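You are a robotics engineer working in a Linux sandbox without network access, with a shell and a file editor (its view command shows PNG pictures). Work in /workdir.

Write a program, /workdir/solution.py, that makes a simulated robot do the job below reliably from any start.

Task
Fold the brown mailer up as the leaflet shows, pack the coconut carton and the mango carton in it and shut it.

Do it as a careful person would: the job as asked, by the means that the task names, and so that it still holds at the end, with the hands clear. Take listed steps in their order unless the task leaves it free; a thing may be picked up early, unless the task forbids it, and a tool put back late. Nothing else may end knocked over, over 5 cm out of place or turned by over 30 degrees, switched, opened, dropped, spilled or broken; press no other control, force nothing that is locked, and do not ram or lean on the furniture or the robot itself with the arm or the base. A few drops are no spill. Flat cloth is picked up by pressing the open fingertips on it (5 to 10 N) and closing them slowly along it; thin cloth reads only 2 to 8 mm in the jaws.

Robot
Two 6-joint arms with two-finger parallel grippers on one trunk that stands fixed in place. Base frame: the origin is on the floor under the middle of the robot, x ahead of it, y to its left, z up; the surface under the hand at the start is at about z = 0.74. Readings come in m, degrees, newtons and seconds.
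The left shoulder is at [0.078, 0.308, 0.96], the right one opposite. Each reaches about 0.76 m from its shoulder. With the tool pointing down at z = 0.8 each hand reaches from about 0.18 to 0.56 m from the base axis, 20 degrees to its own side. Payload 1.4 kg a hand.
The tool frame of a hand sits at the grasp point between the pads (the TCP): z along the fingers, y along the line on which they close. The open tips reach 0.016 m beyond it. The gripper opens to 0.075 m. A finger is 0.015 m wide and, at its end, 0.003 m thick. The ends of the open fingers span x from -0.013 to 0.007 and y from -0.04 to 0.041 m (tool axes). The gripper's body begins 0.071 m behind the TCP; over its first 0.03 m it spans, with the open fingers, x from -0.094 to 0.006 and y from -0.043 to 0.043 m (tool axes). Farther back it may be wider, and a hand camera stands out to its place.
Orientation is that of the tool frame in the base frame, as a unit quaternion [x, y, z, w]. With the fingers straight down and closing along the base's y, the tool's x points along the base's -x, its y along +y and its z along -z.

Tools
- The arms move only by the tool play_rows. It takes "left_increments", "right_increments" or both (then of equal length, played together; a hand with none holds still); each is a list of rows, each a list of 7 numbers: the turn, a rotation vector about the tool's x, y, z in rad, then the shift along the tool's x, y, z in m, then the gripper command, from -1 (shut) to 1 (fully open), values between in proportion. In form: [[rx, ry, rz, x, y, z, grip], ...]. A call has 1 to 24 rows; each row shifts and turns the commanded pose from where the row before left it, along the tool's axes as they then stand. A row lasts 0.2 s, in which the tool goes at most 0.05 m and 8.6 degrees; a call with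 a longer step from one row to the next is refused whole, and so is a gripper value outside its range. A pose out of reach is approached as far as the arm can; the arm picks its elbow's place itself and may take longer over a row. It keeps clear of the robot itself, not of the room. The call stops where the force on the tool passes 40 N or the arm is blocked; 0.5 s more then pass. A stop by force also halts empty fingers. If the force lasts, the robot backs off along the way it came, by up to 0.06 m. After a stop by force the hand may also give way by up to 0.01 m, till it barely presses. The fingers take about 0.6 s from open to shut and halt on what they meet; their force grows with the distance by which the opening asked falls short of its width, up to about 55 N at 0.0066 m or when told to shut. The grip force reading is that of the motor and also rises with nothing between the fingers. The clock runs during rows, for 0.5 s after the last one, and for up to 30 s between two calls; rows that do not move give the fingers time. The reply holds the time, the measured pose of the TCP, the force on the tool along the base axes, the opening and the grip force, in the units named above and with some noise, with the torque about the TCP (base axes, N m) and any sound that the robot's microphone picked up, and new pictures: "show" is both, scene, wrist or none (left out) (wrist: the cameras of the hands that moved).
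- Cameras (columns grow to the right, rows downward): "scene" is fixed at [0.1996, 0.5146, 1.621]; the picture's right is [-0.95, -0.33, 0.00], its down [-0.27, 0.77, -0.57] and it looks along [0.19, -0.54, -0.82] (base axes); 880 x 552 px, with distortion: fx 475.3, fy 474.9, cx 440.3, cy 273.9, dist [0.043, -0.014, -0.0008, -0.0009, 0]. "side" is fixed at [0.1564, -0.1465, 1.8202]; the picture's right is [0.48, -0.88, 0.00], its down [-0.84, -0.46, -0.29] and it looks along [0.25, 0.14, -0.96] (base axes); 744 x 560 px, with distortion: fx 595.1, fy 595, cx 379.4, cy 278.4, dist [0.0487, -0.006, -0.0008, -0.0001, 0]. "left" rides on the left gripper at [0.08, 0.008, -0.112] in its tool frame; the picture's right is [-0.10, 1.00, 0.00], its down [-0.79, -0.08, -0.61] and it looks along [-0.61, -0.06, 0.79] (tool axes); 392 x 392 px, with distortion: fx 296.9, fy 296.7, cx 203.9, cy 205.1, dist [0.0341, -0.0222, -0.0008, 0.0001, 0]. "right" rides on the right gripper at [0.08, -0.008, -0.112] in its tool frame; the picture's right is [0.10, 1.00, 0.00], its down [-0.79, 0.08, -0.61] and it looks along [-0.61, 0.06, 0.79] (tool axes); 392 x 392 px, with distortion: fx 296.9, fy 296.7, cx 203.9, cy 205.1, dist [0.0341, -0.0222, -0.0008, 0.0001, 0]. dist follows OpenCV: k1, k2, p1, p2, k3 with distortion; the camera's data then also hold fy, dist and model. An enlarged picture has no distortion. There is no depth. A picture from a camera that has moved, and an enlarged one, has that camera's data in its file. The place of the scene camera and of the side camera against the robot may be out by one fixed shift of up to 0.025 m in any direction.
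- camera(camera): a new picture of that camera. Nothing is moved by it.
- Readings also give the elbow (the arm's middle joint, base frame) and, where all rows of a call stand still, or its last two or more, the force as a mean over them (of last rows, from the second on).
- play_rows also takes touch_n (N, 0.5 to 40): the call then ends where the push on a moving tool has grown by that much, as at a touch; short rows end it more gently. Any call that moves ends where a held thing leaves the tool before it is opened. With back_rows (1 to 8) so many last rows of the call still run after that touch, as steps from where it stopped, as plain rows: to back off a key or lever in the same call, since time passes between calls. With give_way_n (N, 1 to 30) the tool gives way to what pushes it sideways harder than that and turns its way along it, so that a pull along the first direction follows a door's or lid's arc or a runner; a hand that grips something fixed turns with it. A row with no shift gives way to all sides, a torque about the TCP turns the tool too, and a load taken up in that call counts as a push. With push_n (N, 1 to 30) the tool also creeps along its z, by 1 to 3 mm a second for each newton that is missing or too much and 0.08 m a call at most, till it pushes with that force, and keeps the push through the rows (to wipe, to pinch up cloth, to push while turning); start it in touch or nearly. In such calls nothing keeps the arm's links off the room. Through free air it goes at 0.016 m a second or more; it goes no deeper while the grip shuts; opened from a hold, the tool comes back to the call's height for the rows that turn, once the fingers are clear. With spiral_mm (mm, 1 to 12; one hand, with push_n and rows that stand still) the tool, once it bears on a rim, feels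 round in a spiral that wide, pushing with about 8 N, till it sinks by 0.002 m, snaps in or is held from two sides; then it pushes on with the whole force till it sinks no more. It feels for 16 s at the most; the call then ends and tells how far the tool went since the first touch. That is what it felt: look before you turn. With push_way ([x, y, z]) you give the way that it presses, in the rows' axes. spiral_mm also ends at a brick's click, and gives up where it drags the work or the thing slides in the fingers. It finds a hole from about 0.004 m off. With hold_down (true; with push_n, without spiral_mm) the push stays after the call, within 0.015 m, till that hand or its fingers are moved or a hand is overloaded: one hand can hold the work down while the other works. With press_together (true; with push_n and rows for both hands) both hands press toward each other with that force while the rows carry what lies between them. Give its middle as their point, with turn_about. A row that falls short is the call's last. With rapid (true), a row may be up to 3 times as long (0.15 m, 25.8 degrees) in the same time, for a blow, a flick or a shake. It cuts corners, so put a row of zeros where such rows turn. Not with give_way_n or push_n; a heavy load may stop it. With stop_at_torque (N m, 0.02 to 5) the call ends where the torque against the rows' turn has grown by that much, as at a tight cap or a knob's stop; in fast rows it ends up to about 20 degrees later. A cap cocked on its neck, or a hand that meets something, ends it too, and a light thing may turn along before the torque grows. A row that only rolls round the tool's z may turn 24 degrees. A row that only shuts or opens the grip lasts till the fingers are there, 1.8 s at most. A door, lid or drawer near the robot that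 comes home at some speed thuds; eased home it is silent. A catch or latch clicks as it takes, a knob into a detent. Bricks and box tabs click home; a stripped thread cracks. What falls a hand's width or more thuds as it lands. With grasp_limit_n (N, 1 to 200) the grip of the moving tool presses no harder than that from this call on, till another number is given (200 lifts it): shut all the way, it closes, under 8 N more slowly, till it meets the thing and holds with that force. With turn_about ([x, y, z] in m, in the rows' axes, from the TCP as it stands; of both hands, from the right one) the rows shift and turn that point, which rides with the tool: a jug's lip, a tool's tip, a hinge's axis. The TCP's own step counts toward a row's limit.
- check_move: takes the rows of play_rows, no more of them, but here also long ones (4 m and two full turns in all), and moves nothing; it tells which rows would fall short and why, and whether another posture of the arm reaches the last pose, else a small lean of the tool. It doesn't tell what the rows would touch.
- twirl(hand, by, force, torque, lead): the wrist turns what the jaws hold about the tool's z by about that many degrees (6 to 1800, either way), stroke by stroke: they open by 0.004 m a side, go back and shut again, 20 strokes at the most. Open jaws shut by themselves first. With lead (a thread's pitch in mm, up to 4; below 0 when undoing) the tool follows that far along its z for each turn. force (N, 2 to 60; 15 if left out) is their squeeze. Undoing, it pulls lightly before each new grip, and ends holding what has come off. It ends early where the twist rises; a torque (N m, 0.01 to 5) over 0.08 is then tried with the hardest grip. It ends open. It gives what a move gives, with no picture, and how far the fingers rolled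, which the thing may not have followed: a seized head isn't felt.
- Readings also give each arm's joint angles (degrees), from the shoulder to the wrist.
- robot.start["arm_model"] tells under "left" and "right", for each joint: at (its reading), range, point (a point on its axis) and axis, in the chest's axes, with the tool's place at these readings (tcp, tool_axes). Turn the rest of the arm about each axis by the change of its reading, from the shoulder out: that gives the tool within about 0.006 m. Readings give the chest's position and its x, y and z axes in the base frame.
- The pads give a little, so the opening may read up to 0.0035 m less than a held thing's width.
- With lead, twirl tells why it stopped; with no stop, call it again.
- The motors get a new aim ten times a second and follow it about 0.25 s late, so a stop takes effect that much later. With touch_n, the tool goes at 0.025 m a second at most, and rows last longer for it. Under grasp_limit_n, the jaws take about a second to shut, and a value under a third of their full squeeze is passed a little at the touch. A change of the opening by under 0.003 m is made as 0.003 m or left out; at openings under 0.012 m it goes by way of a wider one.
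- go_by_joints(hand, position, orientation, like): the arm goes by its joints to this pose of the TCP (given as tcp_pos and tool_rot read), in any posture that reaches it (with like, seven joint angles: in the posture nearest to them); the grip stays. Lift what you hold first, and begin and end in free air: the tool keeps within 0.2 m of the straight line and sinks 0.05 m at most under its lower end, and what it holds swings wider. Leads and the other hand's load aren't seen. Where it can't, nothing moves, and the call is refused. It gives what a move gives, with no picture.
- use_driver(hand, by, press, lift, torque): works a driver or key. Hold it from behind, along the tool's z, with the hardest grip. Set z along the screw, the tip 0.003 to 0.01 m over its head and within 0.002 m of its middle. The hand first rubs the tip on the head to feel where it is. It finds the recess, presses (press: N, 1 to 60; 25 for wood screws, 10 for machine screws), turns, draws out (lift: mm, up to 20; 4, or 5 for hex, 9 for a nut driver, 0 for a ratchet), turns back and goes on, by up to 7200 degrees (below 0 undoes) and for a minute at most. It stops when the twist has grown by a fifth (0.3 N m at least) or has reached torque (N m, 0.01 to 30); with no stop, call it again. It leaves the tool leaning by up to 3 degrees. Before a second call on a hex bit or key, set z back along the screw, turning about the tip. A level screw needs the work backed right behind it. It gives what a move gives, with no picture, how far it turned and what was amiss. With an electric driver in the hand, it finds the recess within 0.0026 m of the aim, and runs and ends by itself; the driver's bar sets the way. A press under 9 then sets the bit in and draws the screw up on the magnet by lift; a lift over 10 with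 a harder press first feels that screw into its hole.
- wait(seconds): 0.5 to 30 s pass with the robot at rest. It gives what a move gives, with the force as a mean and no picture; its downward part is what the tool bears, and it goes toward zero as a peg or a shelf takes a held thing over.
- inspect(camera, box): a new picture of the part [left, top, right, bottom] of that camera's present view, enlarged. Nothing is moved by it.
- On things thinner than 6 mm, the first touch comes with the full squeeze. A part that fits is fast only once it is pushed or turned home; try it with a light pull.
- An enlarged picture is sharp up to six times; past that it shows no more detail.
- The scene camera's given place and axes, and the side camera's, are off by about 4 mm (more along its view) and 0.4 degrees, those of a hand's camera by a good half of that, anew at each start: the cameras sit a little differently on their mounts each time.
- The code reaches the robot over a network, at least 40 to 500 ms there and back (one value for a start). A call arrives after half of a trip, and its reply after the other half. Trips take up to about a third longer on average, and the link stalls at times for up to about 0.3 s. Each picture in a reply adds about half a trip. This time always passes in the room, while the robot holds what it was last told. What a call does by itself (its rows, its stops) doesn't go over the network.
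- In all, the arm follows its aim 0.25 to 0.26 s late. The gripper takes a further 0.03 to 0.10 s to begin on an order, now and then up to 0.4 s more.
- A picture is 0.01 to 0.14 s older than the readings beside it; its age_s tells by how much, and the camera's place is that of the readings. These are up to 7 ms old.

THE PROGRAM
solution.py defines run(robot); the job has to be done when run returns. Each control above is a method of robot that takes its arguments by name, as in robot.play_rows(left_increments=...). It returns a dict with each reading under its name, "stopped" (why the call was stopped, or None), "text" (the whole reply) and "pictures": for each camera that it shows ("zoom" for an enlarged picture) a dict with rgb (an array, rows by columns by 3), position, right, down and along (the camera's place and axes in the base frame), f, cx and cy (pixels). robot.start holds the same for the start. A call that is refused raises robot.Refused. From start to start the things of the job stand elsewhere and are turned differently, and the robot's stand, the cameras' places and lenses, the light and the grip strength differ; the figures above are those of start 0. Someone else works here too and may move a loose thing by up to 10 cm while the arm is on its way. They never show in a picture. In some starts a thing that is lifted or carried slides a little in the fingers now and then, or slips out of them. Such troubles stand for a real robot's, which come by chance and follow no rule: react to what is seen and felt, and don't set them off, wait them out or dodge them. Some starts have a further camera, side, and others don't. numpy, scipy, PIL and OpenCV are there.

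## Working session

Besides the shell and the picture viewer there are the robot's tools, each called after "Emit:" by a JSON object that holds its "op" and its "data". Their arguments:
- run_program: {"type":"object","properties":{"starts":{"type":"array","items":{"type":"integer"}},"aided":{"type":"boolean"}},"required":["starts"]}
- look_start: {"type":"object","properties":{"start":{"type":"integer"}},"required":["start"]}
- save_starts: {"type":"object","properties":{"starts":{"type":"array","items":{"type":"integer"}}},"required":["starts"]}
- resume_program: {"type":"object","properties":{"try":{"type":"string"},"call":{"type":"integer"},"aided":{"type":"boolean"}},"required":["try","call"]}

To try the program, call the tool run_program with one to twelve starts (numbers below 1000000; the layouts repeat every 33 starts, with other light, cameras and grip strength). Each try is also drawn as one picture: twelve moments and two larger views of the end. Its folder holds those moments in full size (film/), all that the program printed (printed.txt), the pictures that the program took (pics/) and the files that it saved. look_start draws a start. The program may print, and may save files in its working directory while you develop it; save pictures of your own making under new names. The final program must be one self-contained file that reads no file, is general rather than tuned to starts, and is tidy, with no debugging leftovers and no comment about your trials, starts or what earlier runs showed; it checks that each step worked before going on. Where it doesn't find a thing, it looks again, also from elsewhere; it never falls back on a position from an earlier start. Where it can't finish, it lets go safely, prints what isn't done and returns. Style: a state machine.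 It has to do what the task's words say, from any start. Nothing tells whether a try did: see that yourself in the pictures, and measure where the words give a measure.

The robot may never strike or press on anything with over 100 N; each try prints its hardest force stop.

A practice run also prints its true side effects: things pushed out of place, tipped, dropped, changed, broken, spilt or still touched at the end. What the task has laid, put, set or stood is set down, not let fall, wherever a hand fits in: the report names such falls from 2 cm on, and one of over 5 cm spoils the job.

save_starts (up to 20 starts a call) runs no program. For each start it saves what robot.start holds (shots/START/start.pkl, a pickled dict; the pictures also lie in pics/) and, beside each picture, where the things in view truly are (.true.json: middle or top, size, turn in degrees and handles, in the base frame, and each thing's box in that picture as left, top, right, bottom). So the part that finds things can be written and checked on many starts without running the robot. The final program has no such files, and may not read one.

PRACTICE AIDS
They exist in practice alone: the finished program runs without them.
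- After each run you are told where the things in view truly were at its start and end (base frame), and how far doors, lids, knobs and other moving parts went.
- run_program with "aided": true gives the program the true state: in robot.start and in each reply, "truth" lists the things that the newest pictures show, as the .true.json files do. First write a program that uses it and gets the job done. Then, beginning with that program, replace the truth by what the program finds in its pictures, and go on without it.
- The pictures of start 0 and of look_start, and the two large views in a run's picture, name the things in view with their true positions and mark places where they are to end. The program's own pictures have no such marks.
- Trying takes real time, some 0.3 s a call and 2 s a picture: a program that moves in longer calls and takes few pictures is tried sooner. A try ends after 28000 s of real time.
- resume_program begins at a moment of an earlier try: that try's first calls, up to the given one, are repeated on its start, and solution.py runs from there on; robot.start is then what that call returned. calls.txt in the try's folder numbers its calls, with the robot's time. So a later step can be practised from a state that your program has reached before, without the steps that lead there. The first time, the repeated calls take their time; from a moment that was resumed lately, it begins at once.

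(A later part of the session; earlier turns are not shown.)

```bash
cd /workdir && cat src/b_see.py
```

```text
# ---------------------------------------------------------------- pictures

CARD = 2.6              # thickness of the board
# Edges of the right half of the flat blank against the table, counter-clockwise; then its slots.
BLANK_EDGES = (
    [(11, -120.3), (90.5, -120.3), (90.5, -118.5), (118, -116.5), (142.5, -102), (142.5, -64), (139, -60.4)],
    [(143, -58.4), (157.3, -58.4), (157.3, -54.5), (224.8, -51.2), (224.8, -41)],
    [(224.8, -19), (224.8, 19)],
    [(224.8, 41), (224.8, 51.2), (157.3, 54.5), (157.3, 58.4), (143, 58.4)],
    [(139, 60.4), (142.5, 64), (142.5, 102), (118, 116.5), (100, 117.8)],
    [(100, 128.5), (110, 136), (120, 146), (128, 157), (136, 170), (136, 205), (82, 224.5), (82, 230.5)],
    [(77, 232), (77, 266), (75, 275), (70, 282), (62, 286), (55, 287), (0, 287)],
    [(84.4, 18), (84.4, 42), (88.9, 42), (88.9, 18), (84.4, 18)],
    [(84.4, -42), (84.4, -18), (88.9, -18), (88.9, -42), (84.4, -42)],
)
# A finger's section: distance from its tip, reach of its slanted side, thickness.
FINGER_SHAPE = ((0, -5, 3), (8, -13, 4), (30, -36, 8), (42, -50, 14), (60, -76, 22), (68, -94, 25), (78, -94, 25))
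SCENE_SPREAD = np.array([0.007] * 3 + [15.0] * 3)     # of the scene camera's turn (rad) and shift
# The robot's stand: its slab in convex pieces, and its pole as balls.
SLAB = np.array([[(x, y + width, SLAB_CORNER[1]) for x in (-100, SLAB_CORNER[0]) for width in (0, 110)]
                 for y in range(-440, 440, 110)])
POLE = [(np.array([-22, 0, z]), 30) for z in range(150, 900, 20)]


def edge_samples(lines, step):
    """Points along the lines and their mirror images, with outward normals."""
    points, normals = [], []
    for line in lines:
        for a, b in zip(np.array(line, float), np.array(line[1:], float)):
            count = int(np.linalg.norm(b - a) / step)
            du, dv = unit(b - a)
            for share in (np.arange(count) + 0.5) / max(count, 1):
                u, v = a + share * (b - a)
                points += [(u, v, CARD), (-u, v, CARD)]
                normals += [(dv, -du, 0), (-dv, -du, 0)]
    return np.array(points), np.array(normals)


BLANK_POINTS, BLANK_NORMALS = edge_samples(BLANK_EDGES, 4.0)


def hand_shape(gap):
    """Convex pieces of a gripper, from its fingertips in tool axes."""
    pieces = [[(x, sign * (gap / 2 + y), -back) for back, slant, thick in pair
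               for x in (slant, 6.5) for y in (0, thick)]
              for sign in (1, -1) for pair in zip(FINGER_SHAPE, FINGER_SHAPE[1:])]
    pieces.append([(x, y, z) for x in (-94, 6) for y in (-46, 46) for z in (-117, -78)])
    return np.array(pieces, float)


def arm_balls(side, tip, axes):
    """Balls (middle, radius) that cover an arm and its hand camera."""
    (base, _), (shoulder, across), (elbow, _), (knuckle, _), (wrist, _), _ = posture(side, tip, axes)[0]
    crest = elbow + 60 * spin(across, -76) @ unit(knuckle - elbow)
    points = [base, shoulder, elbow, crest, knuckle, wrist, tip - 115 * axes[:, 2]]
    chain = zip(points, points[1:], (65, 58, 52, 52, 50, 52))
    balls = [(a + share * (b - a), radius) for a, b, radius in chain for share in np.linspace(0, 1, 9)]
    return balls + [(tip + axes @ [x, 0, -135], 34) for x in (30, 60, 90)]


class Camera:
    """A pinhole camera with distortion; the rows of axes are right, down and along."""

    def __init__(self, origin, axes, lens):
        self.origin, self.axes, self.lens = origin, axes, lens

    @classmethod
    def of(cls, picture):
        lens = (picture["f"], picture.get("fy", picture["f"]), picture["cx"], picture["cy"],
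                *picture.get("dist", (0, 0, 0, 0, 0)))
        return cls(np.array(picture["position"]) * 1000 - TABLE,
                   np.array([picture["right"], picture["down"], picture["along"]]), lens)

    def moved(self, change, pivot):
        turn = rotation(change[:3])
        return Camera(pivot + turn @ (self.origin - pivot) + change[3:], self.axes @ turn.T, self.lens)

    def depth(self, points):
        return (points - self.origin) @ self.axes[2]

    def project(self, points):
        fx, fy, cx, cy, k1, k2, p1, p2, k3 = self.lens
        seen = (points - self.origin) @ self.axes.T
        depth = np.maximum(seen[..., 2], 5.0)
        x, y = seen[..., 0] / depth, seen[..., 1] / depth
        r2 = np.minimum(x * x + y * y, 1.5)
        scale = 1 + r2 * (k1 + r2 * (k2 + r2 * k3))
        return np.stack([fx * (x * scale + 3 * p2 * x * x + 2 * p1 * x * y + p2 * y * y) + cx,
                         fy * (y * scale + 3 * p1 * y * y + 2 * p2 * x * y + p1 * x * x) + cy], axis=-1)


class View:
    """A picture, its camera, and where the robot hides the scene in it."""

    def __init__(self, picture):
        self.rgb = np.asarray(picture["rgb"])
        self.camera = Camera.of(picture)
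        self.log = np.log(cv2.GaussianBlur(self.rgb.astype(np.float32), (0, 0), 1.0) + 4)
        red, green, blue = np.moveaxis(self.log, 2, 0)
        self.likeness = {"mailer": 3 * green - red - blue, "coconut": blue - red,
                         "mango": red - blue + (green - blue) / 2}
        self.cardness, self.light = self.likeness["mailer"], (red + green) / 2
        self.hidden = np.zeros(self.rgb.shape[:2], np.uint8)

    def hide(self, pieces, margin):
        mask = np.zeros_like(self.hidden)
        for piece in pieces:
            outline = np.clip(self.camera.project(piece), -5000, 5000).astype(np.int32)
            cv2.fillConvexPoly(mask, cv2.convexHull(outline), 1)
        self.hidden |= cv2.dilate(mask, np.ones((2 * margin + 1,) * 2, np.uint8))

    def hide_balls(self, balls):
        for middle, radius in balls:
            depth, distance = self.camera.depth(middle), np.linalg.norm(middle - self.camera.origin)
            if depth > 0.5 * distance:
                size = self.camera.lens[0] * radius * distance / depth ** 2
                cv2.circle(self.hidden, tuple(self.camera.project(middle).astype(int).tolist()), int(size), 1, -1)

    def hide_arm(self, side, pose):
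        self.hide_balls(arm_balls(side, pose.tip, pose.axes))
        self.hide(pose.tip + hand_shape(pose.opening) @ pose.axes.T, 8)

    def sample(self, image, pixels):
        return map_coordinates(image, [pixels[..., 1], pixels[..., 0]], order=1, mode="nearest")

    def clear(self, pixels):
        return map_coordinates(self.hidden, [pixels[..., 1], pixels[..., 0]], order=0, cval=1) == 0


def across_edges(camera, points, normals):
    """Pixels of edge points on the table, and the outward directions across the edges there."""
    pixels = camera.project(points)
    along = camera.project(points + np.cross(UP, normals)) - pixels
    across = along[:, ::-1] * [1, -1] / np.linalg.norm(along, axis=1, keepdims=True)
    outward = np.sign(((camera.project(points + normals) - pixels) * across).sum(axis=1))
    return pixels, across * outward[:, None]


def peak(profiles):
    """Place (in samples, between them too) and height of each row's maximum."""
    index = profiles[:, 1:-1].argmax(axis=1) + 1
    before, top, after = (profiles[np.arange(len(index)), index + k] for k in (-1, 0, 1))
    return index + np.clip((after - before) / np.maximum(4 * top - 2 * before - 2 * after, 1e-6), -1, 1), top


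def fit_outline(view, frame, pivot, start, spread, windows):
    """The change of the camera's pose that lays the flat blank's outline on its picture.

    Returns the change, its information matrix, and how many of how many edge points agree."""
    points, normals = frame.world(BLANK_POINTS), BLANK_NORMALS @ frame.axes.T
    change = np.array(start, float)
    for window in windows:
        camera = view.camera.moved(change, pivot)
        pixels, across = across_edges(camera, points, normals)
        seen = view.clear(pixels) & (camera.depth(points) > 50)
        if seen.sum() < 20:
            return change, np.zeros((6, 6)), 0, 1
        pixels, across = pixels[seen], across[seen]
        offsets = np.arange(-window - 2, window + 2.1, 0.5)
        grid = pixels[:, None] + offsets[:, None] * across[:, None]
        values, clear = view.sample(view.cardness, grid), view.clear(grid)
        place, height = peak((values[:, :-4] - values[:, 4:]) * (clear[:, :-4] & clear[:, 4:]))
        found = height > 0.08
        edges = (pixels + (offsets[2] + place[:, None] / 2) * across)[found]
        used, across = points[seen][found], across[found]

        def misfit(x):
            off = ((view.camera.moved(x, pivot).project(used) - edges) * across).sum(axis=1)
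            return np.r_[off, (x - start) / spread * window / 4]

        fit = least_squares(misfit, change, loss="cauchy", f_scale=window / 6, x_scale=spread)
        change = fit.x
    return change, fit.jac.T @ fit.jac * 2, int((np.abs(fit.fun[:-6]) < 1.2).sum()), int(seen.sum())


def coarse_turn(view, frame, change, pivot, reach):
    """Adds to a camera's change the pan and tilt, of up to reach pixels, that best match the outline."""
    camera = view.camera.moved(change, pivot)
    points = frame.world(BLANK_POINTS)
    pixels, across = across_edges(camera, points, BLANK_NORMALS @ frame.axes.T)
    ahead = camera.depth(points) > 50
    steps = np.arange(-reach, reach + 1, 3)
    slides = np.stack(np.meshgrid(steps, steps), axis=-1).reshape(-1, 1, 2)
    inner, outer = pixels[ahead] - 5 * across[ahead] + slides, pixels[ahead] + 5 * across[ahead] + slides
    contrast = np.clip(view.sample(view.cardness, inner) - view.sample(view.cardness, outer), -0.3, 0.3)
    right, down = slides[(contrast * view.clear(inner) * view.clear(outer)).sum(axis=1).argmax(), 0]
    turn = (camera.axes[0] * down - camera.axes[1] * right) / camera.lens[0]
    return change + np.r_[turn, np.cross(turn, pivot - camera.origin)]


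class Calibration:
    """Both arms' error models and the flat blank's place, from hand-camera pictures of the blank."""

    def __init__(self, arms, frame):
        self.arms, self.first, self.frame = arms, frame, frame
        self.size = len(ARM_SPREAD)
        self.normal = np.diag(1 / np.r_[ARM_SPREAD, ARM_SPREAD, 0.05, 20, 20] ** 2)
        self.pull, self.values = np.zeros((2, 2 * self.size + 3))
        self.pictures = {}

    def add(self, arm, view, place):
        """Takes in one picture; tells whether the blank was recognised in it."""
        tip, axes = arm.reading()
        terms = np.zeros((6, len(self.values)))
        first = self.size * self.arms.index(arm)
        terms[:, first:first + self.size] = error_terms(arm.side, tip, axes)
        terms[:, -3] = -np.r_[UP, np.cross(UP, tip - self.first.origin)]
        terms[3:5, -2:] = -np.eye(2)
        expected = terms @ self.values
        spread = np.array([0.06] * 3 + [10.0] * 3)
        for start in (expected, coarse_turn(view, self.first, expected, tip, 72)):
            change, information, agree, seen = fit_outline(view, self.first, tip, start, spread,
                                                           (24, 18, 13, 9, 6, 4, 3, 3))
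            if agree > max(50, 0.75 * seen):
                break
        else:
            return False
        weight = np.linalg.inv(np.linalg.inv(information) + np.diag([0.0035 ** 2] * 3 + [0.6 ** 2] * 3))
        self.pictures[arm.name, place] = terms, change, information
        self.normal += terms.T @ weight @ terms
        self.pull += terms.T @ weight @ change
        self.values = np.linalg.solve(self.normal, self.pull)
        for k, each in enumerate(self.arms):
            each.model = self.values[k * self.size:(k + 1) * self.size]
        yaw, x, y = self.values[-3:]
        self.frame = self.first.moved(x, y, np.degrees(yaw))
        return True

    def trims(self):
        """For each arm and place, the change of the camera's pose there that the model leaves over."""
        doubt = np.diag([0.006 ** -2] * 3 + [1.5 ** -2] * 3)
        return {key: np.linalg.solve(information + doubt, information @ (change - terms @ self.values))
                for key, (terms, change, information) in self.pictures.items()}


# ---------------------------------------------------------------- things made of flat panels

def whole(half):
    return half + [(-u, v) for u, v in half[::-1]]


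EAR_OUTLINE = [(89.5, 60.4), (139, 60.4), (142.5, 64), (142.5, 102), (118, 116.5), (89.5, 118.5)]
# The mailer's panels as they lie in the blank: parent, place of the crease, outline.
MIDDLE_PANELS = {
    "floor": (None, 0.0, whole([(93.2, -56.5), (93.2, 56.5)])),
    "front": ("floor", -56.5, whole([(90.5, -120.3), (90.5, -56.5)])),
    "back": ("floor", 56.5, whole([(90.5, 56.5), (90.5, 119.4)])),
    "lid": ("back", 119.4, whole([(82.5, 119.4), (82.5, 229.8)])),
    "tuck": ("lid", 229.1, whole([(77, 229.1), (77, 266), (75, 275), (70, 282), (62, 286), (55, 287)])),
}
SIDE_PANELS = {
    "outer": ("floor", 93.2, [(93.2, -58.4), (157.3, -58.4), (157.3, 58.4), (93.2, 58.4)]),
    "rim": ("outer", 156.3, [(156.3, -54.5), (163, -54.3), (163, 54.3), (156.3, 54.5)]),
    "inner": ("rim", 163.0, [(163, -54.3), (224.8, -51.2), (224.8, 51.2), (163, 54.3)]),
    "front ear": ("front", 89.5, [(u, -v) for u, v in EAR_OUTLINE]),
    "back ear": ("back", 89.5, EAR_OUTLINE),
    "wing": ("lid", 82.0, [(82, 122), (100, 128.5), (110, 136), (120, 146), (128, 157), (136, 170), (136, 205),
                           (82, 224.5)]),
}
CREASE_RANGE = {"front": (0, 112), "back": (0, 112), "lid": (-45, 97), "tuck": (-12, 130),
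                "outer": (0, 97), "rim": (0, 97), "inner": (-12, 115),
                "front ear": (-60, 140), "back ear": (-15, 140), "wing": (-15, 130)}


class Shape:
    """Convex panels, each with an outline in its own plane."""

    def __init__(self, name, outlines, thickness):
        self.name, self.thickness = name, thickness
        self.sides, samples = [], []
        for index, outline in enumerate(outlines):
            corners = np.array(outline, float)
            runs = np.roll(corners, -1, axis=0) - corners
            normals = runs[:, ::-1] * [1, -1] / np.linalg.norm(runs, axis=1, keepdims=True)
            normals *= np.sign(normals[0] @ (corners[0] - corners.mean(axis=0)))
            self.sides.append((normals, (normals * corners).sum(axis=1)))
            for corner, run, normal in zip(corners, runs, normals):
                count = int(np.linalg.norm(run) / 4)
                samples += [(index, *(corner + run * (k + 0.5) / count), 0, *normal, 0) for k in range(count)]
        samples = np.array(samples)
        self.owner, self.points, self.normals = samples[:, 0].astype(int), samples[:, 1:4], samples[:, 4:]

    def places(self, frame, angles):
        """Each panel's axes and origin in the world."""
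        axes, origins = (np.array(each) for each in zip(*self.layout(angles)))
        return frame.axes @ axes, frame.world(origins)

    def rim(self, frame, angles=None, owner=None, local=None):
        """The world's points that lie so on these panels; if none are given, all along the panels' edges."""
        owner, local = (self.owner, self.points) if owner is None else (owner, local)
        axes, origins = self.places(frame, angles or {})
        return origins[owner] + np.einsum("nij,nj->ni", axes[owner], local)

    def pieces(self, frame, angles=None):
        points = self.rim(frame, angles)
        return [points[self.owner == index] for index in range(len(self.sides))]

    def hits(self, places, eye, points):
        """Where the ray to each point first meets a panel, as a share of the way there; and which panel."""
        shares = np.full((len(self.sides), len(points)), np.inf)
        for index, ((normals, offsets), axes, origin) in enumerate(zip(self.sides, *places)):
            start, rays = (eye - origin) @ axes, (points - eye) @ axes
            share = -start[2] / np.where(np.abs(rays[:, 2]) < 1e-6, 1e-6, rays[:, 2])
            inside = ((start[:2] + share[:, None] * rays[:, :2]) @ normals.T < offsets + 0.5).all(axis=1) & (share > 0)
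            shares[index, inside] = share[inside]
        return shares.min(axis=0), shares.argmin(axis=0)

    def edges(self, frame, angles, eye):
        """The edge points seen from an eye that have something else behind them, or lie at the foot of a wall."""
        places = self.places(frame, angles)
        axes, origins = places[0][self.owner], places[1][self.owner]
        points = origins + np.einsum("nij,nj->ni", axes, self.points)
        normals, faces = np.einsum("nij,nj->ni", axes, self.normals), axes[:, :, 2]
        distance = np.linalg.norm(points - eye, axis=1)
        facing = ((eye - points) * faces).sum(axis=1) / distance
        outward = np.cross(points - eye, np.cross(faces, normals))
        length = np.linalg.norm(outward, axis=1)
        outward *= (np.sign((outward * normals).sum(axis=1)) / (length + 1e-9))[:, None]
        lift = np.sign((outward * faces).sum(axis=1)) * self.thickness / 2
        lift[(points[:, 2] < self.thickness) & (faces[:, 2] > 0.99)] = self.thickness / 2
        front, _ = self.hits(places, eye, points + lift[:, None] * faces)
        behind, other = self.hits(places, eye, points + lift[:, None] * faces + 3 * outward)
        gap = (behind - 1) * distance
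        apart = gap > 3 + 5 / np.maximum(np.abs(facing), 0.1)
        foot = ~apart & (np.abs(places[0][other, 2, 2]) > np.abs(faces[:, 2]) + 0.5) & (np.abs(facing) > 0.1)
        local = self.points + np.where(foot[:, None],
                                       (np.sign(facing)[:, None] * UP - self.normals) * self.thickness / 2,
                                       lift[:, None] * UP)
        seen = ((front - 1) * distance > -5) & (apart | foot) & (length > 0.3 * distance)
        return Edges(self.owner[seen], local[seen], (origins + np.einsum("nij,nj->ni", axes, local))[seen],
                     outward[seen], np.isinf(gap[seen]))


class Edges(NamedTuple):
    """Edge points: their panel, place on it and in the world, outward way, and whether the room is behind."""
    owner: np.ndarray
    local: np.ndarray
    points: np.ndarray
    outward: np.ndarray
    free: np.ndarray


class Mailer(Shape):
    """Its creases are named by their flap and its side: 1 right, -1 left, 0 middle."""
    contrast, shading = 0.3, 3.0

    def __init__(self):
        self.panels = {(name, 0): panel for name, panel in MIDDLE_PANELS.items()}
        self.panels.update({(name, side): (parent, side * crease, [(side * u, v) for u, v in outline])
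                            for side in (1, -1) for name, (parent, crease, outline) in SIDE_PANELS.items()})
        super().__init__("mailer", [outline for _, _, outline in self.panels.values()], CARD)

    def layout(self, angles):
        places = {}
        for (name, side), (parent, crease, _) in self.panels.items():
            axes, origin = places.get((parent, side)) or places.get((parent, 0), (np.eye(3), CARD / 2 * UP))
            angle = angles.get((name, side), 0.0) * np.sign(crease)
            c, s = cosd(angle), sind(angle)
            turn = np.array([[c, 0, -s], [0, 1, 0], [s, 0, c]] if side else [[1, 0, 0], [0, c, -s], [0, s, c]])
            point = crease * np.eye(3)[0 if side else 1]
            places[name, side] = axes @ turn, origin + axes @ (point - turn @ point)
        return places.values()


class Carton(Shape):
    SIZE = np.array([108.0, 46.0, 21.0])
    contrast, shading = 0.9, 0.0

    def __init__(self, name):
        self.faces, outlines = [], []
        for order in ((0, 1, 2), (1, 2, 0), (2, 0, 1)):
            (a, b, c), axes = self.SIZE[list(order)] / 2, np.eye(3)[:, order]
            for sign in (1, -1):
                self.faces.append((axes, sign * c * axes[:, 2] + self.SIZE[2] / 2 * UP))
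                outlines.append(whole([(a, -b), (a, b)]))
        super().__init__(name, outlines, 0.0)

    def layout(self, angles):
        return self.faces


MAILER = Mailer()
CARTONS = {name: Carton(name) for name in ("coconut", "mango")}


def search(view, shape, angles, frame, reach, turns, cell=4.0):
    """The frame, within a reach and turns of this one, at which a thing's outline best shows; and how well."""
    eye, steps = view.camera.origin, int(reach / cell)
    half = steps + int(480 / cell)
    spots = frame.origin + cell * np.stack([*np.mgrid[-half:half + 1, -half:half + 1],
                                            np.zeros((2 * half + 1,) * 2)], -1)
    pixels = view.camera.project(spots)
    top = view.sample(view.likeness[shape.name], pixels).astype(np.float32)
    top[~view.clear(pixels) | (view.camera.depth(spots) < 50)] = np.nan
    best = (-np.inf, frame)
    for turn in turns:
        edges = shape.edges(frame.moved(0, 0, turn), angles, eye)
        every = np.flatnonzero(edges.free & (edges.points[:, 2] < 0.5 * eye[2]))
        every = every[::len(every) // 120 + 1]
        cells = []
        for offset in (-1.3 * cell, 1.3 * cell):
            rays = edges.points[every] + offset * edges.outward[every] - eye
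            ground = eye - rays * eye[2] / rays[:, 2:] - frame.origin
            cells.append(np.clip(np.rint(ground[:, :2] / cell).astype(int) + half - steps, 0, 2 * (half - steps)))
        score = np.zeros((2 * steps + 1,) * 2)
        for (a, b), (c, d) in zip(*cells):
            step = top[a:a + len(score), b:b + len(score)] - top[c:c + len(score), d:d + len(score)]
            score += np.nan_to_num(np.clip(step / shape.contrast, -1, 1)) / len(every)
        x, y = cell * (np.array(np.unravel_index(score.argmax(), score.shape)) - steps)
        best = max(best, (score.max(), frame.moved(x, y, turn)), key=lambda each: each[0])
    return best[::-1]


def match(view, shape, edges, window):
    """For edge points in plain view: their index, the nearby pixel of an edge, the way across it, its strength."""
    camera = view.camera
    pixels = camera.project(edges.points)
    seen = np.flatnonzero(view.clear(pixels) & (camera.depth(edges.points) > 50) & (edges.free | (shape.shading > 0)))
    pixels, points, outward = pixels[seen], edges.points[seen], edges.outward[seen]
    along = camera.project(points + np.cross(points - camera.origin, outward) / 300) - pixels
    across = along[:, ::-1] * [1, -1] / (np.linalg.norm(along, axis=1, keepdims=True) + 1e-9)
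    across *= np.sign(((camera.project(points + outward) - pixels) * across).sum(axis=1))[:, None]
    offsets = np.arange(-window - 2, window + 2.1, 0.5)
    grid = pixels[:, None] + offsets[:, None] * across[:, None]
    hue, light, clear = view.sample(view.likeness[shape.name], grid), view.sample(view.light, grid), view.clear(grid)
    steps = np.maximum((hue[:, :-4] - hue[:, 4:]) * edges.free[seen, None] / shape.contrast,
                       np.abs(light[:, :-4] - light[:, 4:]) * shape.shading)
    place, height = peak(steps * (clear[:, :-4] & clear[:, 4:]))
    return seen, pixels + (offsets[2] + place[:, None] / 2) * across, across, height


def support(views, shape, frame, angles):
    """How much more the pictures speak for a thing's edges than against them; each spot of a picture counts once."""
    total = 0.0
    for view in views:
        _, pixels, _, strength = match(view, shape, shape.edges(frame, angles, view.camera.origin), 1.5)
        crowd = cKDTree(pixels).query_ball_point(pixels, 6.0, return_length=True)
        total += (3 * (np.minimum(strength, 0.6) - 0.3) / np.maximum(crowd, 3)).sum()
    return total


def fit(views, shape, frame, angles, doubt, windows, loose=(), share=0.5):
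    """Moves a thing and its loose creases till its edges lie on those in the pictures.

    Tells the frame, the angles and the share of edges that agree; a share of its outline should be in view."""
    spread = np.array([doubt, doubt, doubt / 2] + [5.0] * len(loose))
    values, agree = np.zeros(len(spread)), 0.0

    def state(x):
        return frame.moved(*x[:3]), {**angles, **{key: angles.get(key, 0.0) + by for key, by in zip(loose, x[3:])}}

    for window in windows:
        found, count = [], 0
        for view in views:
            edges = shape.edges(*state(values), view.camera.origin)
            seen, pixels, across, strength = match(view, shape, edges, window)
            good, count = strength > 0.25, count + max(len(seen), share * edges.free.sum())
            found.append((view.camera, edges.owner[seen[good]], edges.local[seen[good]], pixels[good], across[good]))
        if sum(len(each[1]) for each in found) < 12:
            return frame, angles, 0.0

        def misfit(x):
            off = [((camera.project(shape.rim(*state(x), owner, local)) - pixels) * across).sum(axis=1)
                   for camera, owner, local, pixels, across in found]
            return np.concatenate(off + [x / spread * window / 4])

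        result = least_squares(misfit, values, loss="cauchy", f_scale=window / 4, x_scale=spread, xtol=1e-3, ftol=1e-3)
        values, agree = result.x, (np.abs(result.fun[:-len(spread)]) < 2.0).sum() / count
    return *state(values), agree


def read_mailer(views, frame, angles, moved):
    """The mailer's frame and angles, near those given save for the creases just moved; and how well they agree."""
    frame, angles, _ = fit(views, MAILER, frame, angles, 6.0, (12, 8, 5, 3))
    for key in moved + moved[:-1]:
        expected = angles.get(key, 0.0)
        angles = max(({**angles, key: angle} for angle in np.arange(*CREASE_RANGE[key[0]], 3.0)),
                     key=lambda each: support(views, MAILER, frame, each) - 0.03 * abs(each[key] - expected))
    return fit(views, MAILER, frame, angles, 4.0, (6, 4, 3, 3), moved, 0.2)


def mailer_places(views, frame, angles):
    """The likeliest frames of a folded mailer that has been pushed away from this one."""
    shifts, found = np.mgrid[-105:106:5, -105:106:5, :1].reshape(3, -1).T, []
    for turn in np.arange(-24, 25, 4):
        score = 0.0
        for view in views:
            edges = Edges(*(each[::4] for each in MAILER.edges(frame.moved(0, 0, turn), angles, view.camera.origin)))
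            inner, outer = (view.camera.project(edges.points + by * edges.outward + shifts[:, None])
                            for by in (-3.5, 3.5))
            hue, light = (view.sample(image, inner) - view.sample(image, outer)
                          for image in (view.cardness, view.light))
            steps = np.maximum(hue * edges.free / MAILER.contrast, np.abs(light) * MAILER.shading)
            score += ((np.minimum(steps, 0.8) - 0.3) * view.clear(inner) * view.clear(outer)).sum(axis=1)
        found.append((score.max(), frame.moved(*shifts[score.argmax(), :2], turn)))
    return [frame for _, frame in sorted(found, key=lambda each: -each[0])[:3]]


def find(view, shape, angles, frame, reach, turn):
    """Looks for a thing within a reach and a turn of a frame; tells its frame and the share of edges that agree."""
    step = 10 if isinstance(shape, Carton) else 5
    frame, _ = search(view, shape, angles, frame, reach, np.arange(-turn, turn + 1, step), 5.0)
    frame, _ = search(view, shape, angles, frame, 16, np.linspace(-step, step, 7), 2.5)
    return fit([view], shape, frame, angles, 6.0, (6, 4, 3))[::2]


class Table:
    """What the scene picture shows of the table's top: its near edge, its margins, and what stands at its back."""
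    CELL = 5.0

    def __init__(self, view):
        x, y = np.mgrid[150:950:self.CELL, -650:650:self.CELL]
        cells = np.stack([x, y, 0 * x], axis=-1)
        pixels = view.camera.project(cells)
        red, green, blue = (view.sample(view.log[..., k], pixels) for k in range(3))
        seen = view.clear(pixels)
        wood = seen & (x > 320) & (x < 620) & (np.abs(y) < 440)
        grey = red - green < 0.6 * np.median((red - green)[wood])
        yellow = 2 * green - red - blue > np.median((2 * green - red - blue)[wood]) + 0.065
        other = cv2.morphologyEx((seen & (grey | yellow)).astype(np.uint8), cv2.MORPH_OPEN, np.ones((3, 3))) > 0
        middle = np.abs(y) < 400
        beyond = (other & middle).sum(axis=1) >= 0.5 * (seen & middle).sum(axis=1)
        self.near = x[beyond & (x[:, 0] < 400), 0].max(initial=150.0) + self.CELL
        self.bounds = cKDTree(np.r_[cells[other], cells[-1]][:, :2])
        self.stand = cKDTree(np.r_[cells[other & middle & (x > 520)], cells[-1]][:, :2])

    def margin(self, points):
        return self.bounds.query(points[..., :2])[0].min()

    def room(self, points):
        return self.stand.query(points[..., :2])[0].min()

    def depth(self, y, width):
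        """How far ahead the table is free in a lane."""
        return self.stand.data[np.abs(self.stand.data[:, 1] - y) < width / 2, 0].min()
```

```bash
cd /workdir && cat src/a_base.py; cat /tmp/close.py
```

```text
"""Fold a roll-end mailer from its flat blank, pack two cartons in it and shut it.

Lengths are in mm and angles in degrees. "World" is the base frame with z counted
from the table top. The mailer's own frame has u to its right, v toward its lid, z up.
"""
from collections import Counter
from contextlib import suppress
from functools import partial
from typing import Callable, NamedTuple

import cv2
import numpy as np
from scipy.ndimage import map_coordinates
from scipy.optimize import least_squares
from scipy.spatial import cKDTree
from scipy.spatial.transform import Rotation

TABLE = np.array([0.0, 0.0, 740.0])
UP = np.array([0.0, 0.0, 1.0])
FINGER = 16.0           # fingertips beyond the TCP
OPEN = 75.0             # widest opening of the jaws


class Failed(Exception):
    """A step could not be done."""


class Blocked(Failed):
    """A hand was stopped on its way."""


# ---------------------------------------------------------------- geometry

def sind(a):
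    return np.sin(np.radians(a))


def cosd(a):
    return np.cos(np.radians(a))


def wrap(a):
    return (a + 180.0) % 360.0 - 180.0


def unit(v):
    v = np.asarray(v, float)
    return v / np.linalg.norm(v)


def rotation(vector):
    return Rotation.from_rotvec(vector).as_matrix()


def rotvec(matrix):
    return Rotation.from_matrix(matrix).as_rotvec()


def spin(axis, angle):
    return rotation(unit(axis) * np.radians(angle))


def heading(azimuth):
    return np.array([cosd(azimuth), sind(azimuth), 0.0])


def azimuth_of(vector):
    return np.degrees(np.arctan2(vector[1], vector[0]))


def attitude(camera, lean=0.0, toward=0.0):
    """Tool axes: fingers down with the hand's camera at one azimuth, then leant toward another."""
    x = heading(camera)
    upright = np.stack([x, np.cross(-UP, x), -UP], axis=1)
    return spin(heading(toward + 90), lean) @ upright


class Frame:
    """A place on the table and a turn about the vertical."""

    def __init__(self, x, y, yaw):
        self.x, self.y, self.yaw = float(x), float(y), float(wrap(yaw))
        self.origin = np.array([self.x, self.y, 0.0])
        self.axes = spin(UP, yaw)

    def world(self, points):
        return self.origin + np.asarray(points, float) @ self.axes.T

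    def local(self, points):
        return (np.asarray(points, float) - self.origin) @ self.axes

    def moved(self, x, y, yaw=0.0):
        return Frame(self.x + x, self.y + y, self.yaw + yaw)


# ---------------------------------------------------------------- arms

JOINT_RANGE = np.array([[-148, 173], [-88, 118], [2, 175], [-88, 88], [2, 178], [-118, 118]], float)
JOINT_FRICTION = np.radians([0.1, 0.2, 0.15, 0.5, 0.35, 0.5])
JOINT_STIFFNESS = np.array([350, 500, 500, 17, 11, 8.0])    # N m per rad
STIFFNESS = 1.8         # N per mm that a hand is commanded into the table
LINK_MASS = (1.0, 0.9, 0.45, 0.35, 0.7)
LENS = np.array([80.0, 0.0, -128.0])    # hand camera from the fingertips, tool axes
# Spread of the unknowns in an arm's error model: joint offsets, sag of four joints under
# their load, shift and tilt of the arm's mount, turn and shift of the camera's mount.
ARM_SPREAD = np.array([0.05] * 6 + [0.002, 0.002, 0.015, 0.02] + [10, 6, 5] + [0.012] * 2
                      + [0.006] * 3 + [2.0] * 3)
ARM_TERMS = 15
HAND_CORNERS = np.array([(x, y, z) for x, y, z in ((6, 46, -78), (-94, 46, -78), (-94, 46, -117), (104, 22, -124),
                                                   (104, 22, -154), (76, 22, -124)) for y in (y, -y)], float)
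SLAB_CORNER = np.array([165.0, 132.0])      # front and top of the slab that carries the arms
WEIGHTS = np.array([200, 200, 200, 1, 1, 1])    # of a pose's turn against its shift


def shoulder_of(side):
    return np.array([60.0, -300.0 * side, 220.0])


def posture(side, tip, axes):
    """The joints (point, axis) of an arm that holds this pose, and its room to the nearest limit."""
    upper, fore = 264.0, 252.2
    base = shoulder_of(side)
    along = axes[:, 2]
    wrist = tip - axes @ [44.0, 0.0, 165.7 + FINGER]
    azimuth = azimuth_of(wrist - base)
    out, across = heading(azimuth), heading(azimuth + 90)

    def ray(angle):
        return out * sind(angle) + UP * cosd(angle)

    pitch = np.degrees(np.arctan2(along @ out, along[2])) % 360
    zero_x = np.cross(across, ray(pitch))
    roll = np.degrees(np.arctan2(axes[:, 0] @ np.cross(along, zero_x), axes[:, 0] @ zero_x))
    shoulder, knuckle = base + 20 * out, wrist - 74 * ray(pitch)
    span = knuckle - shoulder
    reach = np.linalg.norm(span)
    bend = np.degrees(np.arccos(np.clip((reach ** 2 - upper ** 2 - fore ** 2) / (2 * upper * fore), -1, 1)))
    lift = np.degrees(np.arctan2(span @ out, span[2]) - np.arctan2(fore * sind(bend), upper + fore * cosd(bend)))
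    angles = np.array([azimuth * side, lift, bend + 13.8, pitch - lift - bend - 13.8,
                       np.degrees(np.arccos(np.clip(along @ across, -1, 1))), roll])
    room = min((angles - JOINT_RANGE[:, 0]).min(), (JOINT_RANGE[:, 1] - angles).min(),
               (upper + fore - reach) / 2)
    joints = [(base, UP), (shoulder, across), (shoulder + upper * ray(lift), across),
              (knuckle, across), (wrist, ray(pitch - 90)), (wrist, along)]
    return joints, room


def error_terms(side, tip, axes):
    """How each unknown of the error model turns (rad) and shifts the hand at its fingertips."""
    joints, _ = posture(side, tip, axes)

    def twist(point, axis):
        return np.r_[axis, np.cross(axis, tip - point)]

    points = [point for point, _ in joints[1:5]]
    centres = [(a + b) / 2 for a, b in zip(points, points[1:])] + [points[3], points[3] + 70 * axes[:, 2]]
    terms = [twist(*joint) for joint in joints]
    for j in range(1, 5):
        point, axis = joints[j]
        load = sum(np.cross(c - point, -9.8e-3 * m * UP) @ axis
                   for m, c in list(zip(LINK_MASS, centres))[j - 1:])
        terms.append(terms[j] * load)
    terms += [np.r_[0, 0, 0, e] for e in np.eye(3)]
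    terms += [twist(joints[0][0], e) for e in np.eye(3)[:2]]
    terms += [twist(tip + axes @ LENS, e) for e in axes.T]
    terms += [np.r_[0, 0, 0, e] for e in axes.T]
    return np.array(terms).T


def slab_room(tip, axes):
    return ((tip + HAND_CORNERS @ axes.T)[:, ::2] - SLAB_CORNER).max(axis=1).min()


def joint_steps(side, pose, change):
    """The joints' turns that make a small change of a pose; damped, for an arm near full stretch."""
    joints = WEIGHTS[:, None] * error_terms(side, *pose)[:, :6]
    return np.linalg.solve(joints.T @ joints + 50 * np.eye(6), joints.T @ (WEIGHTS * change))


def difference(pose, other):
    """The turn (rad) and shift that take one pose (tip, axes) to another."""
    return np.r_[rotvec(other[1] @ pose[1].T), other[0] - pose[0]]


def displaced(pose, change):
    return pose[0] + change[3:], rotation(change[:3]) @ pose[1]


class Pose(NamedTuple):
    """A hand's fingertips, axes and opening, and how far the load that it exerts bends each joint."""
    tip: np.ndarray
    axes: np.ndarray
    opening: float = 0.0
    strain: np.ndarray = np.zeros(6)

    def moved(self, by):
        return self._replace(tip=self.tip + by)


class Link:
    """The robot, its arms and its latest readings."""

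    def __init__(self, robot):
        self.robot = robot
        self.readings = dict(robot.start)
        self.arms = [Arm(self, "left"), Arm(self, "right")]
        self.clicks = 0

    def call(self, name, **arguments):
        try:
            reply = getattr(self.robot, name)(**arguments)
        except self.robot.Refused as refusal:
            raise Failed(str(refusal)) from refusal
        self.readings.update(reply)
        self.clicks += sum(line.count("click") for line in reply["text"].splitlines() if line.startswith("heard"))
        return reply

    def play(self, rows, **options):
        """Plays each arm's rows together; tells why they fell short, if they did so without a blow."""
        for first in range(0, len(next(iter(rows.values()))), 24):
            reply = self.call("play_rows", **options,
                              **{arm.name + "_increments": each[first:first + 24] for arm, each in rows.items()})
            blocked = reply["stopped"] and "left the tool" not in reply["stopped"]
            if reply["stopped"] or any(arm.name + " hand out of reach" in reply["text"] for arm in rows):
                for arm in self.arms:
                    arm.adrift = True
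                    if blocked or arm in rows:
                        arm.stay()
                if blocked:
                    raise Blocked(reply["stopped"].split("(the")[0])
                return reply["stopped"] or "out of reach"
        return None

    def together(self, ways, step, **options):
        """Takes both arms through their poses in step; where card only slides between the jaws, they go on."""
        for _ in range(4):
            rows = {arm: [] for arm in ways}
            for poses in zip(*ways.values()):
                count = max(arm.row_count(pose, step) for arm, pose in zip(ways, poses))
                for arm, pose in zip(ways, poses):
                    rows[arm] += arm.rows([pose], step, count)
            stop = self.play(rows, **options)
            if not stop or "left the tool" not in stop:
                break
            arm, way = next(iter(ways.items()))
            done = int(np.argmin([np.linalg.norm(difference(pose, arm.pose()) * WEIGHTS) for pose in way]))
            ways = {arm: way[done:] for arm, way in ways.items()}
        return stop


class Arm:
    """One arm, moved by the true place of the point between its fingertips.

    The aim is the pose that it should read. The pose sent leads the aim by what each soft
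    joint loses: a steady part, learnt in free air, its friction, and its strain under a load."""

    def __init__(self, link, name):
        self.link, self.name = link, name
        self.side = 1 if name == "right" else -1
        self.model = np.zeros(len(ARM_SPREAD))
        self.steady, self.friction, self.strain = np.zeros((3, 6))
        self.aim = self.sent = self.reading()
        self.opening, self.adrift = self.gap(), False

    def reading(self):
        axes = Rotation.from_quat(self.link.readings[self.name + "_tool_rot"]).as_matrix()
        tcp = np.array(self.link.readings[self.name + "_tcp_pos"]) * 1000 - TABLE
        return tcp + FINGER * axes[:, 2], axes

    def gap(self):
        return self.link.readings[self.name + "_finger_gap"] * 1000

    def force(self):
        return np.array(self.link.readings[self.name + "_contact_force"])

    def error(self, pose):
        return error_terms(self.side, *pose[:2])[:, :ARM_TERMS] @ self.model[:ARM_TERMS]

    def as_read(self, pose):
        read = pose
        for _ in range(4):
            read = displaced(pose, -self.error(read))
        return read

    def pose(self):
        return Pose(*displaced(self.reading(), self.error(self.reading())), self.gap())

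    def target(self):
        return Pose(*displaced(self.aim, self.error(self.aim)), self.opening)

    def exerting(self, pose, force, at=(0.0, 0.0, 0.0)):
        """The pose with a force exerted at a point of the hand, given in its axes from the fingertips."""
        wrench = np.r_[np.cross(pose.axes @ at, force), force] / 1000
        return pose._replace(strain=wrench @ error_terms(self.side, *pose[:2])[:, :6] / JOINT_STIFFNESS)

    def room(self, pose):
        """How far a pose keeps the joints from their limits and the hand from the robot's slab."""
        read = displaced(pose, -self.error(pose))
        return min(posture(self.side, *read)[1], slab_room(*read))

    def within_reach(self, pose):
        """The pose, drawn in toward the shoulder as far as it has to be."""
        inward = unit((shoulder_of(self.side) - pose.tip) * [1, 1, 0])
        return next((pose.moved(by * inward) for by in range(0, 200, 10)
                     if self.room(pose.moved(by * inward)) > 7), pose)

    def clear_of_slab(self, pose):
        """The pose, tilted about its fingertips as far as the hand has to keep off the robot's slab."""
        if slab_room(*pose[:2]) > 35:
            return pose
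        error = self.error(pose)
        for _ in range(14):
            if min(slab_room(*pose[:2]), slab_room(*displaced(pose, -error))) < 7:
                pose = pose._replace(axes=spin([0, 1, 0], 1) @ pose.axes)
        return pose

    def stay(self):
        """Takes the pose where the arm has stopped as its aim. The robot then keeps only a little of the load."""
        self.aim = self.sent = self.reading()
        bent = np.linalg.norm(error_terms(self.side, *self.aim)[3:, :6] @ self.strain)
        self.strain = self.strain / max(1.0, bent / 10)
        self.steady = -self.friction - self.strain

    def stay_on_line(self, aim, sent, way, beyond=0.0):
        """The robot has ended a move along a line by itself, with its command so far beyond the hand."""
        tip = self.reading()[0]
        self.aim = aim[0] + way * ((tip - aim[0]) @ way), aim[1]
        self.sent = sent[0] + way * ((tip - sent[0]) @ way + beyond), sent[1]
        self.steady = joint_steps(self.side, self.aim, difference(self.aim, self.sent)) - self.friction - self.strain

    def lead(self, step):
        self.friction = np.clip(self.friction + 6 * step, -JOINT_FRICTION, JOINT_FRICTION)

    def miss(self):
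        return np.linalg.norm(self.reading()[0] - self.aim[0])

    def correction(self, most):
        """The joints' turns that take the hand toward its aim, by so many mm at most."""
        step = joint_steps(self.side, self.aim, difference(self.reading(), self.aim))
        step *= min(0.85, most / (self.miss() + 1e-6))
        self.lead(step)
        return step

    def anchor(self):
        """Rows only add to the robot's own record of the pose sent. A stop alters that; this sets it outright."""
        tip, axes = self.sent
        with suppress(Failed):
            self.link.call("go_by_joints", hand=self.name,
                           position=((tip - FINGER * axes[:, 2] + TABLE) / 1000).tolist(),
                           orientation=Rotation.from_matrix(axes).as_quat().tolist(),
                           like=list(self.link.readings[self.name + "_joint angles"]))
            self.adrift = False

    def learn(self, most=25.0):
        """In free air, takes what the hand misses its aim by into the steady part of the lead."""
        if self.adrift:
            self.anchor()
        self.steady = self.steady + self.correction(most)

    def row(self, aim):
        joints = error_terms(self.side, *aim)[:, :6]
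        self.lead(joint_steps(self.side, aim, difference(self.aim, aim)))
        change = difference(self.sent, displaced(aim, joints @ (self.steady + self.friction + self.strain)))
        change /= max(1.0, np.linalg.norm(change[:3]) / 0.145, np.linalg.norm(change[3:]) / 47)
        (tip, axes), (next_tip, next_axes) = self.sent, displaced(self.sent, change)
        self.aim, self.sent = aim, (next_tip, next_axes)
        shift = axes.T @ (next_tip - tip - FINGER * (next_axes[:, 2] - axes[:, 2])) / 1000
        grip = np.clip(2 * self.opening / OPEN - 1, -1, 1)
        return [float(value) for value in (*rotvec(axes.T @ next_axes), *shift, grip)]

    def row_count(self, pose, step):
        change, bend = difference(self.target(), pose), pose.strain - self.strain
        size = max(np.linalg.norm(change[3:]) / step, np.linalg.norm(change[:3]) / 0.12,
                   np.abs(bend * [600, 600, 400, 200, 150, 50]).max() / step)
        return int(size + 0.999) or 1

    def rows(self, way, step, count=None):
        """Rows through the poses of a way, at most step mm each."""
        rows = []
        for pose in way:
            last, parts = self.target()._replace(strain=self.strain), count or self.row_count(pose, step)
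            for share in np.arange(1, parts + 1) / parts:
                self.opening = last.opening + share * (pose.opening - last.opening)
                self.strain = last.strain + share * (pose.strain - last.strain)
                rows.append(self.row(self.as_read(displaced(last, share * difference(last, pose)))))
        return rows

    def rest_rows(self, count):
        return [self.row(self.aim) for _ in range(count)]

    def play(self, rows, **options):
        return self.link.play({self: rows}, **options)

    def follow(self, way, step=30.0, rest=0, **options):
        return self.link.together({self: way + way[-1:] * rest}, step, **options)

    def stroke(self, way, parts, step=8.0, **options):
        """Follows a way against a flap, and between its parts makes up for what the hand falls behind."""
        behind = np.zeros(6)
        for part in np.array_split(np.arange(len(way)), min(parts, len(way))):
            if part[0]:
                behind = behind + self.correction(6.0)
            self.follow([way[k]._replace(strain=way[k].strain + behind) for k in part], step, **options)

    def swing(self, pose, step=40.0, rest=1):
        """Goes round the shoulder to a pose, and turns the wrist the way that it can go."""
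        def polar(tip, axes, opening, _):
            x, y, z = tip - shoulder_of(self.side)
            azimuth = azimuth_of((x, y))
            return np.r_[azimuth, np.hypot(x, y), z, opening, rotvec(attitude(azimuth + 180).T @ axes)]

        first, last = polar(*self.target()), polar(*pose)
        parts = int(abs(last - first)[0] / 20 + np.linalg.norm((last - first)[4:]))
        return self.follow([Pose(shoulder_of(self.side) + radius * heading(azimuth) + z * UP,
                                 attitude(azimuth + 180) @ rotation(turn), opening)
                            for azimuth, radius, z, opening, *turn in np.linspace(first, last, parts + 2)[1:-1]]
                           + [pose], step, rest)

    def shift(self, by, **options):
        return self.follow([self.target().moved(by)], **options)

    def grip(self, opening, rest=3, **options):
        """Moves the fingers alone."""
        return self.follow([self.target()._replace(opening=opening, strain=self.strain)], rest=rest, **options)

    def settle(self, within=1.2):
        """Corrects a small miss; a larger one that stays means that something is in the way."""
        steady, least = self.steady.copy(), self.miss()
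        for _ in range(3):
            if self.miss() < within and np.linalg.norm(difference(self.reading(), self.aim)[:3]) < 0.015:
                return
            self.learn(4.0)
            self.play(self.rest_rows(2))
            least = min(least, self.miss())
        if self.miss() > 6 and least > 4:
            self.steady = steady
            raise Blocked(f"something is in the {self.name} hand's way")

    def hold_down(self, force):
        steady = self.steady
        self.play(self.rest_rows(5), push_n=force, hold_down=True, push_way=(-self.sent[1][2]).tolist())
        self.stay_on_line(self.aim, self.sent, -UP, force / STIFFNESS)
        self.steady, self.strain = steady, self.strain + self.steady - steady
import pickle,glob,numpy as np,cv2
G={'__name__':'sol'}; exec(''.join(open(f).read() for f in sorted(glob.glob('/workdir/src/*.py'))),G); globals().update({k:v for k,v in G.items() if not k.startswith('__')})
def mkview(d):
    v=View(dict(rgb=d['rgb'],position=[0,0,0],right=[1,0,0],down=[0,1,0],along=[0,0,1],f=1,cx=0,cy=0)); v.camera=Camera(d['origin'],d['axes'],d['lens'])
    v.hidden=np.unpackbits(d['hidden'])[:v.hidden.size].reshape(v.hidden.shape); return v
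if __name__=='__main__':
  tiles=[]
  for run in sorted(glob.glob('/workdir/runs/103_*')):
    O=pickle.load(open(run+'/out.pkl','rb')); n=0
    for k,d in O.items():
        if not k.endswith('close'): continue
        n+=1
        if n>5: break
        v=mkview(d['views'][0]); S=CARTONS[d['name']]; F=Frame(*d['frame']); t=d['true']
        T=Frame(t['centre'][0]*1000+d['off'][0],t['centre'][1]*1000+d['off'][1],t['yaw'])
        out=[]
        for doubt,w in ((2.0,(8,5,3)),(5.0,(16,10,6,4,3))):
            f,_,a=fit([v],S,F,{},doubt,w,share=0.0); out.append('%.2f moved %s'%(a,F.local(f.origin)[:2].round(0)))
        print(run[-6:],k,d['name'],'true',F.local(T.origin)[:2].round(0),' | '.join(out))
        if run.endswith('398881') and n<4 or run.endswith('732438') and n==3:
            im=v.rgb.copy()
            for fr,c in ((F,(0,255,0)),(f,(255,0,255))):
                e=S.edges(fr,{},v.camera.origin)
                for p in v.camera.project(e.points[e.free]): cv2.circle(im,(int(p[0]),int(p[1])),1,c,-1)
            L=v.likeness[d['name']]; tiles.append(np.vstack([im,np.repeat(np.clip((L-np.median(L))*80+80,0,255).astype(np.uint8)[...,None],3,2)]))
  cv2.imwrite('/tmp/v.png',np.hstack(tiles)[...,::-1])
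```

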